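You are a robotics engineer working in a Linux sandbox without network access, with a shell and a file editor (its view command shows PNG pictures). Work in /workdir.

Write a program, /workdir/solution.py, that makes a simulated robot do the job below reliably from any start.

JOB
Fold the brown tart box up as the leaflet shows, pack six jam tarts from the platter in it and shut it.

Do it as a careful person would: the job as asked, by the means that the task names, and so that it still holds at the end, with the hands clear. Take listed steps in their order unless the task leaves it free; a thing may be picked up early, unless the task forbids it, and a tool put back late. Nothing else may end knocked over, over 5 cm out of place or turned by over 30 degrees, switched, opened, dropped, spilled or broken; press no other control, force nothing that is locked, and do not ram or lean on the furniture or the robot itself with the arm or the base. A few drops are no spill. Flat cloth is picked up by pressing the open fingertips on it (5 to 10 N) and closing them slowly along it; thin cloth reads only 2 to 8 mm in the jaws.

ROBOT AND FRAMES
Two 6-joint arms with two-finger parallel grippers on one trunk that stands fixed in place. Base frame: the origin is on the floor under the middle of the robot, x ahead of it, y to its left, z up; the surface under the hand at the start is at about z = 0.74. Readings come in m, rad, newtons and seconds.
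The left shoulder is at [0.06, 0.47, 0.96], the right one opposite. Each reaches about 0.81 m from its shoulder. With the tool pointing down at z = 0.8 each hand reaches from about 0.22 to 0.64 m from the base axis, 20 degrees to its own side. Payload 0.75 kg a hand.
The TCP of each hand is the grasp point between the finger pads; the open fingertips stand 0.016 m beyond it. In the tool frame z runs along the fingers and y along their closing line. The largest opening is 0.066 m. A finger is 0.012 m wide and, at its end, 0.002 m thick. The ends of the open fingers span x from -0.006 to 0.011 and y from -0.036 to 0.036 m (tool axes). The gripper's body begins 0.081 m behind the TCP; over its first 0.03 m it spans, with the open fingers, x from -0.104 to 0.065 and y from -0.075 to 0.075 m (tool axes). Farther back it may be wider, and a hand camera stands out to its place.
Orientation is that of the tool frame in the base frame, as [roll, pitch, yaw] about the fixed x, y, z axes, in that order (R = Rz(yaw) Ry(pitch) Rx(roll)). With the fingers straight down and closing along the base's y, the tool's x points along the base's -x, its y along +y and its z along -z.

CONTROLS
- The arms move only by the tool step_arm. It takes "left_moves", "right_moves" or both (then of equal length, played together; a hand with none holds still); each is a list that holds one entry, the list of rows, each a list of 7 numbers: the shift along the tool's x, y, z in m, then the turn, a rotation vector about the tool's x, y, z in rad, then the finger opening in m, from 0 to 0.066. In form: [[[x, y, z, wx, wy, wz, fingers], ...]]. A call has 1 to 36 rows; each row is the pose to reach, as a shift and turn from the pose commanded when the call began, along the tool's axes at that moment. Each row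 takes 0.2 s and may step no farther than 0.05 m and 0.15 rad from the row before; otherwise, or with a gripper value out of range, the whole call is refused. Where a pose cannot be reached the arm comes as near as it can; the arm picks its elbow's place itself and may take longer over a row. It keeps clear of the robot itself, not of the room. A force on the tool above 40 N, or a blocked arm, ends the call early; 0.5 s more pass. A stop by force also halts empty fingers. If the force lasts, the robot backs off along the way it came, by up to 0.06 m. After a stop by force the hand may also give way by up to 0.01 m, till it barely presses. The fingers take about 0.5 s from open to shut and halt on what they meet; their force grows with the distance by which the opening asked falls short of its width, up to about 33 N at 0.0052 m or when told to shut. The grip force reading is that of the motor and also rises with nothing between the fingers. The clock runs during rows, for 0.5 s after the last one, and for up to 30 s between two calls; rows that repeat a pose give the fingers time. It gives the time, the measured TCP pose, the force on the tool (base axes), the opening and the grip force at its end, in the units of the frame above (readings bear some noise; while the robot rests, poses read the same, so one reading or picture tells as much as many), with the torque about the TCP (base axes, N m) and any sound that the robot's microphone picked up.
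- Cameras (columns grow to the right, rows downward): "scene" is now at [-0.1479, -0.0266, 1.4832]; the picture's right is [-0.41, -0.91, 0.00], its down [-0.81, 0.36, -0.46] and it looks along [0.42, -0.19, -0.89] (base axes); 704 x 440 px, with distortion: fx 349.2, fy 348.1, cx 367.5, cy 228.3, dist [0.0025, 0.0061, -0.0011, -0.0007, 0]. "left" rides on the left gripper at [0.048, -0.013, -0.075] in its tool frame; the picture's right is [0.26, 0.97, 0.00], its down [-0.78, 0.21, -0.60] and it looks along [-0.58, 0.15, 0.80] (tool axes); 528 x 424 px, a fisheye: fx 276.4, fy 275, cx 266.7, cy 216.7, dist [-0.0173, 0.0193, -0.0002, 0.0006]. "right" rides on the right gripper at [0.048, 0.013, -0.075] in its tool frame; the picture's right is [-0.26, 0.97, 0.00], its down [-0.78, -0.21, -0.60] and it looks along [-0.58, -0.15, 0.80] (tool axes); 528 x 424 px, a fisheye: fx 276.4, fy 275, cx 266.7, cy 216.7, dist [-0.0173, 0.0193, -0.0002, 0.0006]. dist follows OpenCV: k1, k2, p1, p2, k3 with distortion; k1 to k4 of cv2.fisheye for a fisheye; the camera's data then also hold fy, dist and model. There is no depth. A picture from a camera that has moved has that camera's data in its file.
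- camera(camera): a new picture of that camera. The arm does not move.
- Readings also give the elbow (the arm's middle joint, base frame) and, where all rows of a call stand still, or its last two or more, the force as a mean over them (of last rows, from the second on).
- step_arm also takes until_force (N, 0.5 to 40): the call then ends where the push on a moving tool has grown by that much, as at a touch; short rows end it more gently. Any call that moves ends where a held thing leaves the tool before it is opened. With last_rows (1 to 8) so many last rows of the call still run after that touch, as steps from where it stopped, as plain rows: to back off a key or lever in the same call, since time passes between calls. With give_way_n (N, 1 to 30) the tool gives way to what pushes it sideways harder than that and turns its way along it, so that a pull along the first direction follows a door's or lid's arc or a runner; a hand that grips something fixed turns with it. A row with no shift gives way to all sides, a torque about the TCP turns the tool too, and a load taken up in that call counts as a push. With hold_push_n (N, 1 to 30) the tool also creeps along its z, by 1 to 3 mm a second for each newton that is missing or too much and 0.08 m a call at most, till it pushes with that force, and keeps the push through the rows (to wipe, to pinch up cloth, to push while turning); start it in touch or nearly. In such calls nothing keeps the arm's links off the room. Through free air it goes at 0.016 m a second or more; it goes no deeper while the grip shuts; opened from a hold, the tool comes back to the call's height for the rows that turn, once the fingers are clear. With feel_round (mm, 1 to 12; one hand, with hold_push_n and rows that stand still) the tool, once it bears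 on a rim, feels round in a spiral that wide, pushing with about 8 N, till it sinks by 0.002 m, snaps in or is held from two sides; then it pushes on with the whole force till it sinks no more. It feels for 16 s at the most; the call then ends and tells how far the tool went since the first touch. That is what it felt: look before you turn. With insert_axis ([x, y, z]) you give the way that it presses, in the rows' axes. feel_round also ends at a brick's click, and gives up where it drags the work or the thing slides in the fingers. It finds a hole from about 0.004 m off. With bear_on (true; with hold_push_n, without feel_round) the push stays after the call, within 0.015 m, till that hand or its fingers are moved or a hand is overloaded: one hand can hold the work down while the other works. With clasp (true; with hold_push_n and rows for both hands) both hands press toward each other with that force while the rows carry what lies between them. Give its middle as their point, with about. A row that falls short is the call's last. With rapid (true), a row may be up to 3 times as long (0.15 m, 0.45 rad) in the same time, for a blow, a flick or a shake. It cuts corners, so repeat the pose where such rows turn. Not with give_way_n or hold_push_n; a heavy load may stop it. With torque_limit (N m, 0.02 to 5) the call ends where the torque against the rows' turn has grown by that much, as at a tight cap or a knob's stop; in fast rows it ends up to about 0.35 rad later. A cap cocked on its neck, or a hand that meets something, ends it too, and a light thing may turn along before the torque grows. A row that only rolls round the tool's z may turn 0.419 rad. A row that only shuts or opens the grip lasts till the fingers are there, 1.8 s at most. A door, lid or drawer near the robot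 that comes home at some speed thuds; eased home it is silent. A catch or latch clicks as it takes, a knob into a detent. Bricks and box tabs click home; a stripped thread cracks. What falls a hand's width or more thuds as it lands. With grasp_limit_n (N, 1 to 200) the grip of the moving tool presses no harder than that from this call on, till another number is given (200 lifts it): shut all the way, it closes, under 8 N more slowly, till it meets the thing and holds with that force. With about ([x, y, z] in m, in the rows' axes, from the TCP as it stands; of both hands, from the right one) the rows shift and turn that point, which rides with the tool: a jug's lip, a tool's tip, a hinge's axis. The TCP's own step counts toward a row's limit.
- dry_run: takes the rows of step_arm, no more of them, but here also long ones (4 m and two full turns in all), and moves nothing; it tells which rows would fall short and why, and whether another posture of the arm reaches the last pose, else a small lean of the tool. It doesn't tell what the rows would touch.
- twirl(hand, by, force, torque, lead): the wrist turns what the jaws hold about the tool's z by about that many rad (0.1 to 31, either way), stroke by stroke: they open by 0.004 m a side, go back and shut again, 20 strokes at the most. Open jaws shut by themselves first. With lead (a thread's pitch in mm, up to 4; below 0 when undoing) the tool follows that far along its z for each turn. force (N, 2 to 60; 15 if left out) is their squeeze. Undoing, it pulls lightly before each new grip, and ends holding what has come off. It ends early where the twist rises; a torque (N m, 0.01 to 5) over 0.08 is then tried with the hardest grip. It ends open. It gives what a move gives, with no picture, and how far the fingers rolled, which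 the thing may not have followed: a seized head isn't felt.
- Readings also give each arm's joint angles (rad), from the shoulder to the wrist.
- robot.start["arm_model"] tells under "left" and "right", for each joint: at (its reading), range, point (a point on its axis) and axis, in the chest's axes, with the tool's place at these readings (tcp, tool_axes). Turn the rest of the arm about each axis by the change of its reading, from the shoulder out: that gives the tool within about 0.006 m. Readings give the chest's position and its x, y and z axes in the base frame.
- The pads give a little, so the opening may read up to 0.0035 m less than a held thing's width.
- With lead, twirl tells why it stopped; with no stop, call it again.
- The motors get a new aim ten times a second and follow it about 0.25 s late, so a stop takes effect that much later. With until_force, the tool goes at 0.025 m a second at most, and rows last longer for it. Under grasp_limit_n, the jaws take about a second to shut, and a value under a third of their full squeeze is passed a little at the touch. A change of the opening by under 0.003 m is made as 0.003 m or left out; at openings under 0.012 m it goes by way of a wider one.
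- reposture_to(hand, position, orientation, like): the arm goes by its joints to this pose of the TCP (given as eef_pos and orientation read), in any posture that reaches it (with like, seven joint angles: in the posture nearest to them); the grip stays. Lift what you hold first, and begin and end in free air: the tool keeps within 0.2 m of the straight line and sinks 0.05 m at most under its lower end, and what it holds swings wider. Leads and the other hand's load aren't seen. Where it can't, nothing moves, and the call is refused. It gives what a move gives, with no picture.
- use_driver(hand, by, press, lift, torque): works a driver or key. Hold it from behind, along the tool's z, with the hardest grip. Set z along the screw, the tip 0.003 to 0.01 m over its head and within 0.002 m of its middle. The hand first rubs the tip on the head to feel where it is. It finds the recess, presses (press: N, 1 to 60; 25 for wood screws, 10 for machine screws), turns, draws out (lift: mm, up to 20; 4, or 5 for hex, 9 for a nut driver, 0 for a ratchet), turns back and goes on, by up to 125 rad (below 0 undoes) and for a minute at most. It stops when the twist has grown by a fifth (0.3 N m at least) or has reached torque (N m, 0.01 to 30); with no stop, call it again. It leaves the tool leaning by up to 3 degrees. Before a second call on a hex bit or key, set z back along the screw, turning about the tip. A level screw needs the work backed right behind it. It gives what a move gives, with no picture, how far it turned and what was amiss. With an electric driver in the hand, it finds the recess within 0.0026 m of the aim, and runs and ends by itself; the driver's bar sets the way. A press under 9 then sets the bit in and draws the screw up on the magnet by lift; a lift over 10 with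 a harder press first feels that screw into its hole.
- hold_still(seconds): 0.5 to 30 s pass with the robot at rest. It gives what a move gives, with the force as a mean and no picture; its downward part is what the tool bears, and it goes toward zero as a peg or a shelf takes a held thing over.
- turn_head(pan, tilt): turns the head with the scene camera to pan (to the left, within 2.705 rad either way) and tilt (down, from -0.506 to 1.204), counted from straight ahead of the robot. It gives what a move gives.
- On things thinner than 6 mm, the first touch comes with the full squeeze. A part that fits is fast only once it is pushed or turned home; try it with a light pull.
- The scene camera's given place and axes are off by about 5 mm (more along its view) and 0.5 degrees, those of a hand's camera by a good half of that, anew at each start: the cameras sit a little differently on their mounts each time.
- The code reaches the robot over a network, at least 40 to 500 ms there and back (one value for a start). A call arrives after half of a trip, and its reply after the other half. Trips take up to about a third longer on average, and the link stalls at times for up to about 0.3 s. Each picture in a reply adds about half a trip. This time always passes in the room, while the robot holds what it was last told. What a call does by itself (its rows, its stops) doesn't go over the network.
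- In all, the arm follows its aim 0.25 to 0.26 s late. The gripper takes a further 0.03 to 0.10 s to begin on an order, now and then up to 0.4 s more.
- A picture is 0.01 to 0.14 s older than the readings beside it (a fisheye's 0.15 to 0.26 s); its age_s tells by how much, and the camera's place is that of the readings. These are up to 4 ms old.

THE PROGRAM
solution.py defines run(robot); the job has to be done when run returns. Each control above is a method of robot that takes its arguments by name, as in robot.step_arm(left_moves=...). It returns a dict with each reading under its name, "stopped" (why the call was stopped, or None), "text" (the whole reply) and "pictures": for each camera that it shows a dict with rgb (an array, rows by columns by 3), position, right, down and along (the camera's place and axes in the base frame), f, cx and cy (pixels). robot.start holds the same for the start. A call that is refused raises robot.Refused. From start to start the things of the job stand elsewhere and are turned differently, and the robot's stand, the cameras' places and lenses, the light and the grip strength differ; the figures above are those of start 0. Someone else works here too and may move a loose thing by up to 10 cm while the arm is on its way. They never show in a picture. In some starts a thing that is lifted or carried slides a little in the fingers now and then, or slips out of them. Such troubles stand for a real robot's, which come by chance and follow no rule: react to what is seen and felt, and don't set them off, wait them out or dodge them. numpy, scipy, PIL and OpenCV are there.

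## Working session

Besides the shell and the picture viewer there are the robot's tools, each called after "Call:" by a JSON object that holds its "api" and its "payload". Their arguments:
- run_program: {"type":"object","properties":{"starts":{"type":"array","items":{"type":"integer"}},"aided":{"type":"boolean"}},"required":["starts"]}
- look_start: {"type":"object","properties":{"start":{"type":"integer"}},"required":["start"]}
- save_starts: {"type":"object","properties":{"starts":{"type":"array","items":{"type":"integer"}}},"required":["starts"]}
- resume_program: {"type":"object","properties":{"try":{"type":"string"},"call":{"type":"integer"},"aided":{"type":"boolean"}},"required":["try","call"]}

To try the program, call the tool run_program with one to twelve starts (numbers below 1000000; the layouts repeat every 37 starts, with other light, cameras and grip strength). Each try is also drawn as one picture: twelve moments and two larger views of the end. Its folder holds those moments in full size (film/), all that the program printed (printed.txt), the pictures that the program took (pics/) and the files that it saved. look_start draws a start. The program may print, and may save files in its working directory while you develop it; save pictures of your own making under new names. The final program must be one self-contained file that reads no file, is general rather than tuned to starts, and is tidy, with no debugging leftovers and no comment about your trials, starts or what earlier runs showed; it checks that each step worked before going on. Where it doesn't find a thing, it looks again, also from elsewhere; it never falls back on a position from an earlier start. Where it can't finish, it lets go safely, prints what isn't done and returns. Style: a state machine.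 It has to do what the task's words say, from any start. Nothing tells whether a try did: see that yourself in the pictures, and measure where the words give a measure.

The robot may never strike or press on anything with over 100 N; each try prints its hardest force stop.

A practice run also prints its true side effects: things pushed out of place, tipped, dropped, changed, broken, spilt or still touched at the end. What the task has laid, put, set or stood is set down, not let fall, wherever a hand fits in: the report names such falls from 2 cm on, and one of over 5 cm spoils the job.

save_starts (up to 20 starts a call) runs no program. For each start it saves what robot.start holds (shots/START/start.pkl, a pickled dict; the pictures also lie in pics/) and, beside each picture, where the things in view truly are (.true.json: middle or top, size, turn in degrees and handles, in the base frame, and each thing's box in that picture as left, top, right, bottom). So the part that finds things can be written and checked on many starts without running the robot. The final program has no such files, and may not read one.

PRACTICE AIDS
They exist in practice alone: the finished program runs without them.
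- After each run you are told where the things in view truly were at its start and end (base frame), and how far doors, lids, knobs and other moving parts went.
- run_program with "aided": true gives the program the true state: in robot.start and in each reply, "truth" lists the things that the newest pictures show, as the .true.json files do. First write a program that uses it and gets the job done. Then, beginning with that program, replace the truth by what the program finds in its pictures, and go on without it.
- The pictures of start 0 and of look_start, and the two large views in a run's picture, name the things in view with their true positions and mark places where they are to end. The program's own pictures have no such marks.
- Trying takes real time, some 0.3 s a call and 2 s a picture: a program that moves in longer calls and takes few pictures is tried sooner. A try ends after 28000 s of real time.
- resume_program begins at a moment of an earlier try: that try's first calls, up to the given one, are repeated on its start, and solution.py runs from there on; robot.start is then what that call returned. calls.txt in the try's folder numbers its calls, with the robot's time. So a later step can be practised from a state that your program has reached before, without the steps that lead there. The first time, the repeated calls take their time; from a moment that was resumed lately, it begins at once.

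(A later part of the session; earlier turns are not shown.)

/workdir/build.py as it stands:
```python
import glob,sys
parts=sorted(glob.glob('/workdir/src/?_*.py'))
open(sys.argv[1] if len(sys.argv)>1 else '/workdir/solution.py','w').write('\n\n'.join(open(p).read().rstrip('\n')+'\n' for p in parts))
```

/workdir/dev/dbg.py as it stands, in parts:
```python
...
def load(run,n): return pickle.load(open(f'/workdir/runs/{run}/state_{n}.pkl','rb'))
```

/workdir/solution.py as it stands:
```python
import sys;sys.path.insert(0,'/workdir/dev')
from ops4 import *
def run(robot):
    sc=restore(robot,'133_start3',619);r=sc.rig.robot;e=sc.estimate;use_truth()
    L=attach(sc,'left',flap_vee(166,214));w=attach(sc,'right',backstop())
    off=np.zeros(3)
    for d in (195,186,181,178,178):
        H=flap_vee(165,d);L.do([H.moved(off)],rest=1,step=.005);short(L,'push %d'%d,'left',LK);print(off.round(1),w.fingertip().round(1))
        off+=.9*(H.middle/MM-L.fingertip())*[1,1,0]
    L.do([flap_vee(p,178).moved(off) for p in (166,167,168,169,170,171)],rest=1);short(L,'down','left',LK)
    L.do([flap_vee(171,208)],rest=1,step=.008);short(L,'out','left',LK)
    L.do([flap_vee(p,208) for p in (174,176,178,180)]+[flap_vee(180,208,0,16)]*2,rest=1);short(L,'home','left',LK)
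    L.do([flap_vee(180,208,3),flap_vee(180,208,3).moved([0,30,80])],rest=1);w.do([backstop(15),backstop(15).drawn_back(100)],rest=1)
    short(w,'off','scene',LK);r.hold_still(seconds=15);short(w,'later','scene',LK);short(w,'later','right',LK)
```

```bash
cd /workdir; for r in 109 110 111 115 116 117 128 130 133 134; do echo "== $r"; cat runs/${r}_*/solution.py | grep -v "^import\|^from\|^sys"; done
```

```text
== 109
def run(robot):
    sc=restore(robot,'107_start3',276);r=sc.rig.robot;e=sc.estimate;use_truth()
    w=attach(sc,'left',ab2(*KAB[-1]))
    for a,b in zip(KTW,KTW[1:]):
        w.do([ab3(*k) for k in [a]+mix(a,b,5)],rest=1);note(w,'%s B %s want %s'%(b[3:6],w.fingertip(1).round(0),tipB(ab3(*b))),True)
    save(sc)
    for a,b in zip(KTU,KTU[1:]):
        w.do([tuck2(*k) for k in [a]+mix(a,b,5)],12,rest=1);note(w,'%s B %s want %s'%(b[:3],w.fingertip(1).round(0),tipB(tuck2(*b))),True);save(sc)
    w.do([tuck2(*KTU[-1],grip=0)]*4,12,rest=1);note(w,'squeeze',True);save(sc)
    note(w,'scene','scene')
== 110
def run(robot):
    sc=restore(robot,'109_start3',292);r=sc.rig.robot;e=sc.estimate;use_truth()
    w=attach(sc,'left',tuck2(*KTU[-1]));H=lambda ang,p=36: wall_at(1,ang,-35,-18,3,grip=0,push=p);R=attach(sc,'right',H(91));op=wall_at(1,84,-35,-18,26)
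    k=(57,123,4,1,6,22,-62,21)
    w.do([tuck2(*k,grip=19)]*2+[tuck2(*k,grip=0)]*5,rest=1);note(w,'firm',True);save(sc)
    R.do([H(90,18),H(90,0)]+[op]*3+[op.drawn_back(70)],rest=1);note(R,'let go',True)
    T=lambda z,p=0: top_hold(z,p,x=45,u=-4,lean=6,side=10,twist=90)
    why('right',[T(100),T(45)],sc.frame,sc.obstacles,sc.other_arm('right'))
    t=Work(sc,'right',[T(100),T(45)])
    t.approach(T(100),look=False);t.arrive(T(58));note(t,'over','left');save(sc)
    w.do([tuck2(*k,grip=14)]*2+[tuck2(*k,grip=0)]*5,8,rest=1);note(w,'light',True);save(sc)
    for p in (20,35,50):
        t.do([T(46,p)]*2,rest=2);note(t,'press %d'%p,'left');save(sc)
== 111
def run(robot):
    sc=restore(robot,'110_start3',303);r=sc.rig.robot;e=sc.estimate;use_truth()
    w=attach(sc,'left',tuck2(*KTU[-1]));t=attach(sc,'right',top_hold(58,0,x=45,u=-4,lean=6,side=10,twist=90))
    k=(57,123,4,1,6,22,-62,21)
    e.put_box(np.array([.409,-.208])+GAUGE,-7*DEG,.002,.01);t.frame=sc.frame
    t.arrive(ridge(58));note(t,'over %s'%t.fingertip().round(1),'right')
    w.do([tuck2(*k,grip=8)]*6,rest=1);note(w,'light',True);save(sc)
    off=np.zeros(3)
    for p in (12,22,30,37,44,50):
        t.do([ridge(48,p).moved(off)]*2,rest=1);tip=t.fingertip();note(t,'press %d %s'%(p,tip.round(1)),'left');save(sc)
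        off[:2]-=.8*(tip-ridge(48).middle/MM)[:2]
        if tip[2]<40: break
== 115
def run(robot):
    sc=restore(robot,'111_start3',317);r=sc.rig.robot;e=sc.estimate;use_truth()
    w=attach(sc,'left',tuck2(*KTU[-1]));t=attach(sc,'right',ridge(58))
    def L(a,z=24,**o): return clamp(z,a,x=-62,**o)
    w.do([L(15)]*3,rest=1);short(w,'15','left')
    w.do([L(22)]*3,rest=1);short(w,'22','left');save(sc)
    for v in (44,48,52,56):
        t.do([ridge(47,vp(v,.08),u=-5)]*2,rest=1);tip=t.fingertip();short(t,'press %d'%v,'left')
        if tip[2]<40: return
        if tip[2]<46.5: break
    save(sc)
    t.do([ridge(47,vp(20,.08),u=-5),ridge(50),ridge(56)],rest=1);short(t,'lifted','left')
    w.do([L(22,22),L(22,20),L(18,19),L(14,18)]+[L(9.8,18,grip=0)]*4,rest=1);short(w,'firm','left');save(sc)
    w.do([L(20,18)]*4,rest=1);short(w,'open','left');save(sc)
    for v in (20,35,48):
        t.do([ridge(46,v,u=-5)]*2,rest=1);tip=t.fingertip();short(t,'press %d'%v,'left')
    save(sc)
== 116
def run(robot):
    sc=restore(robot,'115_start3',329);r=sc.rig.robot;e=sc.estimate;use_truth()
    w=attach(sc,'left',tuck2(*KTU[-1]));t=attach(sc,'right',ridge(58))
    def L(a,z=9,u=0,**o): return clamp(z,a,7,23,-50,**o).moved((0,u,0))
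    w.do([clamp(24,38,x=-62).moved((0,6,0)),L(38,22,6),L(38,9,6)],rest=2);short(w,'deep','left')
    w.do([L(32,9,3),L(26)],rest=1);short(w,'26','left');save(sc)
    t.do([ridge(47,vp(20,.08),u=-5),ridge(50),ridge(55)],rest=1);short(t,'lifted','left')
    w.do([L(22),L(18),L(14)]+[L(9.8,grip=0)]*4,rest=1);short(w,'firm','left');save(sc)
    for v in (25,42):
        t.do([ridge(47,vp(v,.05),u=-5)]*2,rest=1);short(t,'press %d'%v,'left')
    w.do([L(14)]*3,rest=1);short(w,'open','left');save(sc)
    t.do([ridge(46,vp(52,.05),u=-5)]*2,rest=1);short(t,'press','left')
    w.do([L(30,9,6)]*3+[L(30,9,6).drawn_back(70)],rest=1)
    t.do([ridge(47,vp(20,.08),u=-5),ridge(50),ridge(100)],rest=1);short(t,'lifted','left')
    save(sc)
== 117
def run(robot):
    sc=restore(robot,'116_start3',348);r=sc.rig.robot;e=sc.estimate;use_truth()
    sc.check_box('right')
    t=Work(sc,'right',[ridge(100),ridge(45)]);t.arrive(ridge(55,u=-5))
    for v in (15,25,35,48):
        t.do([ridge(46,vp(v,.05),u=-5)]*2,rest=1);short(t,'press %d'%v,'left')
    t.do([ridge(47,20,u=-5),ridge(50),ridge(110)],rest=1);short(t,'lifted','left');save(sc)
    held=left_side(sc);save(sc)
    twist(sc,1);save(sc)
== 128
def run(robot):
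    sc=restore(robot,'120_start3',429);r=sc.rig.robot;e=sc.estimate;use_truth()
    op=wall_at(-1,90,62,26,26,r=20);H=lambda p: wall_at(-1,90,62,26,3,r=20,grip=0,push=p)
    L=attach(sc,'left',H(0))
    hem(sc,Seam(WING_X,-255,EX),35.5,65,168,110,LK,skew=-20,marks=())
    hem(sc,Seam(-WING_X,-255,-EX),35.5,60,174,90,LK,skew=0,marks=())
    guess(sc,'back',0,2);guess(sc,'far wing',93,2);guess(sc,'near wing',93,2);sc.check_box('right');save(sc)
    A=now(sc);G=lambda b,w=3,g=0: wing_grip(1,{**A,'back':b},50,w,g,y=-255)
    w=Work(sc,'right',[G(0,28,28).drawn_back(50)]+[G(b) for b in (0,30,60,80)])
    w.approach(G(0,28,28).drawn_back(50),look=False);w.arrive(G(0,28,28));w.do([G(0)]*4,rest=1)
    w.do([G(b) for b in steps(0,90,6)],rest=1)
    w.do([G(b) for b in steps(90,24,7)]+[G(24,28,28)]*3+[G(24,28,28).drawn_back(60)],rest=1)
    guess(sc,'back',20,5)
    sc.travel('right',HOME['right']);left_go(L,H,op)
    sc.check_box('left');save(sc)
    L,H,op=left_side(sc,ways=(1,))
    b=15;first=lid_push(b).moved((0,-50,0))
    w=Work(sc,'right',[first.drawn_back(50),first]+[lid_push(p) for p in (b,60,90,110)])
    w.approach(first.drawn_back(50),look=False);w.do([first,lid_push(b)]);last=b
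    P=lambda a,**o: lid_push(a,d=np.interp(a,(122,152),(168,135)),**o)
    w.do([P(p) for p in steps(b,122,5)],rest=1);short(w,'122','scene',LK)
    left_go(L,H,op);L.do([op.drawn_back(70).moved((-20,70,0))],rest=1)
    w.do([P(p) for p in steps(122,152,5)],rest=1);guess(sc,'back',90,2);guess(sc,'lid',62,3)
    sc.check_box('left');save(sc)
== 130
def run(robot):
    sc=restore(robot,'117_start3',362);r=sc.rig.robot;e=sc.estimate;use_truth()
    sc.travel('right',HOME['right']);guess(sc,'top',90,1);guess(sc,'inner',90,1);sc.check_box('left')
    L=left_brace(sc);save(sc)
    b=now(sc)['back']
    fold_held(sc,'far wing',(WING_X+26,-310,0),(-np.sin(10*DEG),np.cos(10*DEG),0),[{'back':45,'far wing':10},{'far wing':106},{'far wing':54,'back':b}])
    fold_held(sc,'near wing',(-(WING_X+26),-310,0),(np.sin(-10*DEG),np.cos(10*DEG),0),[{'back':45,'near wing':10},{'near wing':112},{'near wing':56,'back':b}])
    fold_held(sc,'flap',(20,-355,0),(0,1,0),[{'flap':40},{'back':10,'flap':75},{'flap':122},{'flap':70}])
    hem(sc,Seam(-WING_X,-255,-EX),35.5,56,176,90,LK,skew=0,marks=())
    hem(sc,Seam(0,FLAP_Y,-EY),35.3,62,180,90,LK,skew=0,marks=())
    guess(sc,'back',0,2);guess(sc,'flap',97,2);guess(sc,'near wing',93,2);sc.check_box('right');save(sc)
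    A=now(sc);f=A['far wing'];G=lambda b,a,w=3,g=0: wing_grip(1,{**A,'back':b,'far wing':a},50,w,g,y=-255)
    w=Work(sc,'right',[G(0,f,28,28).drawn_back(50),G(0,f)]+[G(b,80) for b in (30,60,75)])
    w.approach(G(0,f,28,28).drawn_back(50),look=False);w.arrive(G(0,f,28,28));w.do([G(0,f)]*4,rest=1);short(w,'grip','right',LK)
    w.do([G(b,np.interp(b,(0,30),(f,80))) for b in steps(0,88,6)],rest=1);short(w,'up','scene',LK)
    w.do([G(b,np.interp(b,(24,54),(f,80))) for b in steps(88,24,7)]+[G(24,f,28,28)]*3+[G(24,f,28,28).drawn_back(60)],rest=1)
    guess(sc,'back',20,5);sc.check_box('right');note(L,'left');save(sc)
== 133
def run(robot):
    sc=restore(robot,'132_start3',594);r=sc.rig.robot;e=sc.estimate;use_truth()
    L=left_brace(sc,26)
    w=Work(sc,'right',[P(15).drawn_back(50)]+[P(p) for p in (15,50,90,120,158)])
    w.approach(P(15).drawn_back(50),look=False);w.arrive(P(15));last=15
    for m in (90,158):
        w.do([P(p) for p in steps(last,m,5)],rest=1);short(w,'%d'%m,'right',LK);last=m
    unbrace(L);sc.check_box('left');save(sc)
    up=flap_vee(158,216,8).moved([0,15,25])
    L=Work(sc,'left',[up,flap_vee(158,216),flap_vee(167,214)])
    L.approach(up,look=False);L.arrive(flap_vee(158,216,8));L.do([flap_vee(p,214) for p in (158,162,166)],rest=1);short(L,'caught','left',LK)
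    w.do([P(158,15),P(158).moved([0,-40,50])],rest=1)
    w=Work(sc,'right',[backstop(15).drawn_back(60),backstop()])
    w.approach(backstop(15).drawn_back(60),look=False);w.arrive(backstop(8));w.do([backstop(0)],rest=1);short(w,'stop','right',LK);save(sc)
    for d in (196,188,183):
        L.do([flap_vee(167,d)],rest=1,step=.005);short(L,'push %d'%d,'left',LK)
    L.do([flap_vee(p,183) for p in (168,169,170,171,172)],rest=1);short(L,'down','left',LK)
    L.do([flap_vee(172,214)],rest=1,step=.008);short(L,'out','left',LK)
    L.do([flap_vee(p,214) for p in (174,176,178,180)]+[flap_vee(180,214,0,16)]*2,rest=1);short(L,'home','left',LK)
    L.do([flap_vee(180,214,3),flap_vee(180,214,3).moved([0,30,80])],rest=1);w.do([backstop(15),backstop(15).drawn_back(100)],rest=1)
    short(w,'off','scene',LK);r.hold_still(seconds=15);short(w,'later','scene',LK);short(w,'later','right',LK)
== 134
def run(robot):
    sc=restore(robot,'133_start3',619);r=sc.rig.robot;e=sc.estimate;use_truth()
    L=attach(sc,'left',flap_vee(166,214));w=attach(sc,'right',backstop())
    off=np.zeros(3)
    for d in (195,186,181,178,178):
        H=flap_vee(165,d);L.do([H.moved(off)],rest=1,step=.005);short(L,'push %d'%d,'left',LK);print(off.round(1),w.fingertip().round(1))
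        off+=.9*(H.middle/MM-L.fingertip())*[1,1,0]
    L.do([flap_vee(p,178).moved(off) for p in (166,167,168,169,170,171)],rest=1);short(L,'down','left',LK)
    L.do([flap_vee(171,208)],rest=1,step=.008);short(L,'out','left',LK)
    L.do([flap_vee(p,208) for p in (174,176,178,180)]+[flap_vee(180,208,0,16)]*2,rest=1);short(L,'home','left',LK)
    L.do([flap_vee(180,208,3),flap_vee(180,208,3).moved([0,30,80])],rest=1);w.do([backstop(15),backstop(15).drawn_back(100)],rest=1)
    short(w,'off','scene',LK);r.hold_still(seconds=15);short(w,'later','scene',LK);short(w,'later','right',LK)
```

```bash
cd /workdir; for d in runs/1[0-3]*; do n=$(ls $d/rec_* 2>/dev/null | wc -l); [ $n -gt 0 ] && echo -n "$d: " && ls $d/rec_* | xargs -n1 basename | sed 's/rec_//; s/.pkl//' | tr '\n' ' ' && echo; done; ls runs/049_start3 runs/049_start3/pics | head -60 | tr '\n' ' '; cat runs/049_start3/pics/*020*.json | head -c 900; cat t/things.py
```

```text
runs/104_start3: 252_scene 253_right 
runs/105_start3: 252_scene 253_right 259_scene 260_left 
runs/106_start3: 252_scene 253_right 
runs/107_start3: 252_scene 253_right 260_scene 261_left 
runs/108_start3: 287_scene 288_right 
runs/112_start3: 295_scene 296_left 
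runs/117_start3: 349_scene 350_right 368_scene 369_right 389_scene 390_right 
runs/119_start3: 405_scene 406_right 
runs/120_start3: 392_scene 393_right 407_scene 408_right 410_scene 411_right 428_scene 429_right 454_scene 455_right 
runs/121_start3: 470_scene 471_left 
runs/127_start3: 480_scene 481_right 494_scene 495_left 
runs/128_start3: 446_scene 447_right 459_scene 460_left 477_scene 478_left 
runs/130_start3: 364_scene 365_left 371_scene 372_right 384_scene 385_right 387_scene 388_right 404_scene 405_right 407_scene 408_right 424_scene 425_right 442_scene 443_right 455_scene 456_right 
runs/132_start3: 463_scene 464_right 470_right 474_right 482_left 486_left 495_right 499_right 504_left 508_left 517_right 521_right 528_left 532_left 541_right 545_right 553_left 557_left 563_right 567_right 574_left 578_left 585_right 589_right 593_scene 594_right 
runs/133_start3: 609_scene 610_left 
runs/049_start3: calls.txt film film.png o013_loc.png o022_loc.png o024_loc.png o033_loc.png o035_loc.png o047_loc.png o049_loc.png o059_loc.png o061_loc.png o074_loc.png o076_loc.png o084_loc.png o086_loc.png pics printed.txt solution.py state_22.pkl state_33.pkl state_47.pkl state_59.pkl state_74.pkl state_84.pkl  runs/049_start3/pics: 015_right.json 015_right.png 017_right.json 017_right.png 024_right.json 024_right.png 026_right.json 026_right.png 029_right.json 029_right.png 031_right.json 031_right.png 038_right.json 038_right.png 040_right.json 040_right.png 043_right.json 043_right.png 045_right.json 045_right.png 055_right.json 055_right.png 057_right.json 057_right.png 060_right.json 060_right.png 062_right.json 062_right.png 070_right.json 070_right.png 072_right.json 072_right.png import os,sys,pickle,json,time
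os.system('python /workdir/build.py /workdir/t/sol.py');sys.path.insert(0,'/workdir/t')
from sol import *
np.set_printoptions(precision=3,suppress=True,linewidth=200)
ims=[];L={}
for i in range(37):
    d=pickle.load(open(f'/workdir/shots/{i}/start.pkl','rb'))['pictures']['scene'];T=json.load(open(f'/workdir/shots/{i}/pics/000_scene.true.json'))
    T=T if isinstance(T,list) else T['things'];t0=time.time()
    p=Picture('scene',d);pal=bench_palette(p);p.sort_colours(pal)
    b=find_blank(p);pl=find_platter(p);ts=find_tarts(p,*BENCH,.75);lf=find_leaflet(p)
    tb=[t for t in T if t['name']=='brown tart box'][0];tp=[t for t in T if t['name']=='platter'];tt=np.array([t['centre'][:2] for t in T if t['name']=='jam tart'])
    err=[np.linalg.norm(tt-t[:2],axis=1).min()/MM for t in ts]
    print(i,'blank %.2f %.0f %.0f'%(b[0],np.linalg.norm(b[1]-tb['centre'][:2])/MM,wrap(b[2]/DEG-tb['yaw']+180,360)),'plat %.2f'%pl[0],'%.0f %.0f'%(np.linalg.norm(pl[1]-tp[0]['centre'][:2])/MM,wrap(pl[2]/DEG-tp[0]['yaw'],180)) if tp else '-','tarts',len(tt),np.round(err).astype(int),'leaf %.2f'%lf[0],lf[1],round(lf[2]/DEG),'%.1fs'%(time.time()-t0))
    L[i]=dict(box=(tb['centre'][:2],wrap(tb['yaw']-180,360)*DEG),platter=pl[1:],tarts=ts,leaflet=lf[1:])
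    im=np.array(d['rgb']).copy();w,h=LEAFLET_SIZE
    c=p.project(np.r_[lf[1],TABLE_Z]+np.array([(0,-w/2,0),(0,w/2,0),(0,w/2,h),(0,-w/2,h)])@leaflet_axes(lf[2]).T)
    cv2.polylines(im,[c.astype(np.int32)],True,(0,0,255),1)
    for t in ts: cv2.circle(im,tuple(p.project(t+[0,0,.021]).astype(int)),2,(0,255,255),-1)
    m=c.mean(0).astype(int);im=cv2.copyMakeBorder(im,200,200,200,200,0)[m[1]+200-100:m[1]+200+100,m[0]+200-120:m[0]+200+120];ims.append(im)
ims+=[ims[0]*0]*3
cv2.imwrite('/tmp/m.png',np.vstack([np.hstack(ims[k:k+8]) for k in range(0,40,8)])[...,::-1]);pickle.dump(L,open('/workdir/t/layouts.pkl','wb'))cat: 'runs/049_start3/pics/*020*.json': No such file or directory
```

```bash
cd /workdir; cat > /tmp/v.py <<'EOF'
import pickle,cv2,numpy as np
fs=['107_start3/rec_253_right','107_start3/rec_261_left','117_start3/rec_350_right','130_start3/rec_388_right','133_start3/rec_610_left','130_start3/rec_455_scene']
ims=[]
for f in fs:
    r=pickle.load(open(f'/workdir/runs/{f}.pkl','rb'));im=np.array(r['data']['rgb'])
    if 'scene' in f: im=cv2.resize(im[100:312,200:464],None,fx=2,fy=2)
    ims.append(im)
print(r['truth']['brown tart box'],[ (k,r['truth'][k].get('now')) for k in r['fresh']],r['data'].keys())
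cv2.imwrite('/tmp/m.png',np.vstack([np.hstack(ims[:3]),np.hstack(ims[3:])])[...,::-1])
EOF
python /tmp/v.py
```

```text
{'name': 'brown tart box', 'centre': [0.406, -0.201, 0.742], 'size': [0.193, 0.203, 0.003], 'yaw': 174.0, 'tilt': 0, 'foot_top_z': [0.74, 0.743]} [('brown tart box', None), ('inside', None), ('jam tart', None), ('jam tart', None), ('jam tart', None), ('jam tart', None), ('jam tart', None), ('wall top', 90.7), ('front wall', 89.3), ('inner wall', 88.3), ('left lid wing', 53.5), ('right side', 89.3), ('lid flap', 94.5), ('lid', -1.0), ('left side', 89.3), ('left back ear', 88.8)] dict_keys(['position', 'right', 'down', 'along', 'f', 'cx', 'cy', 'fy', 'dist', 'model', 'age_s', 'rgb'])
```

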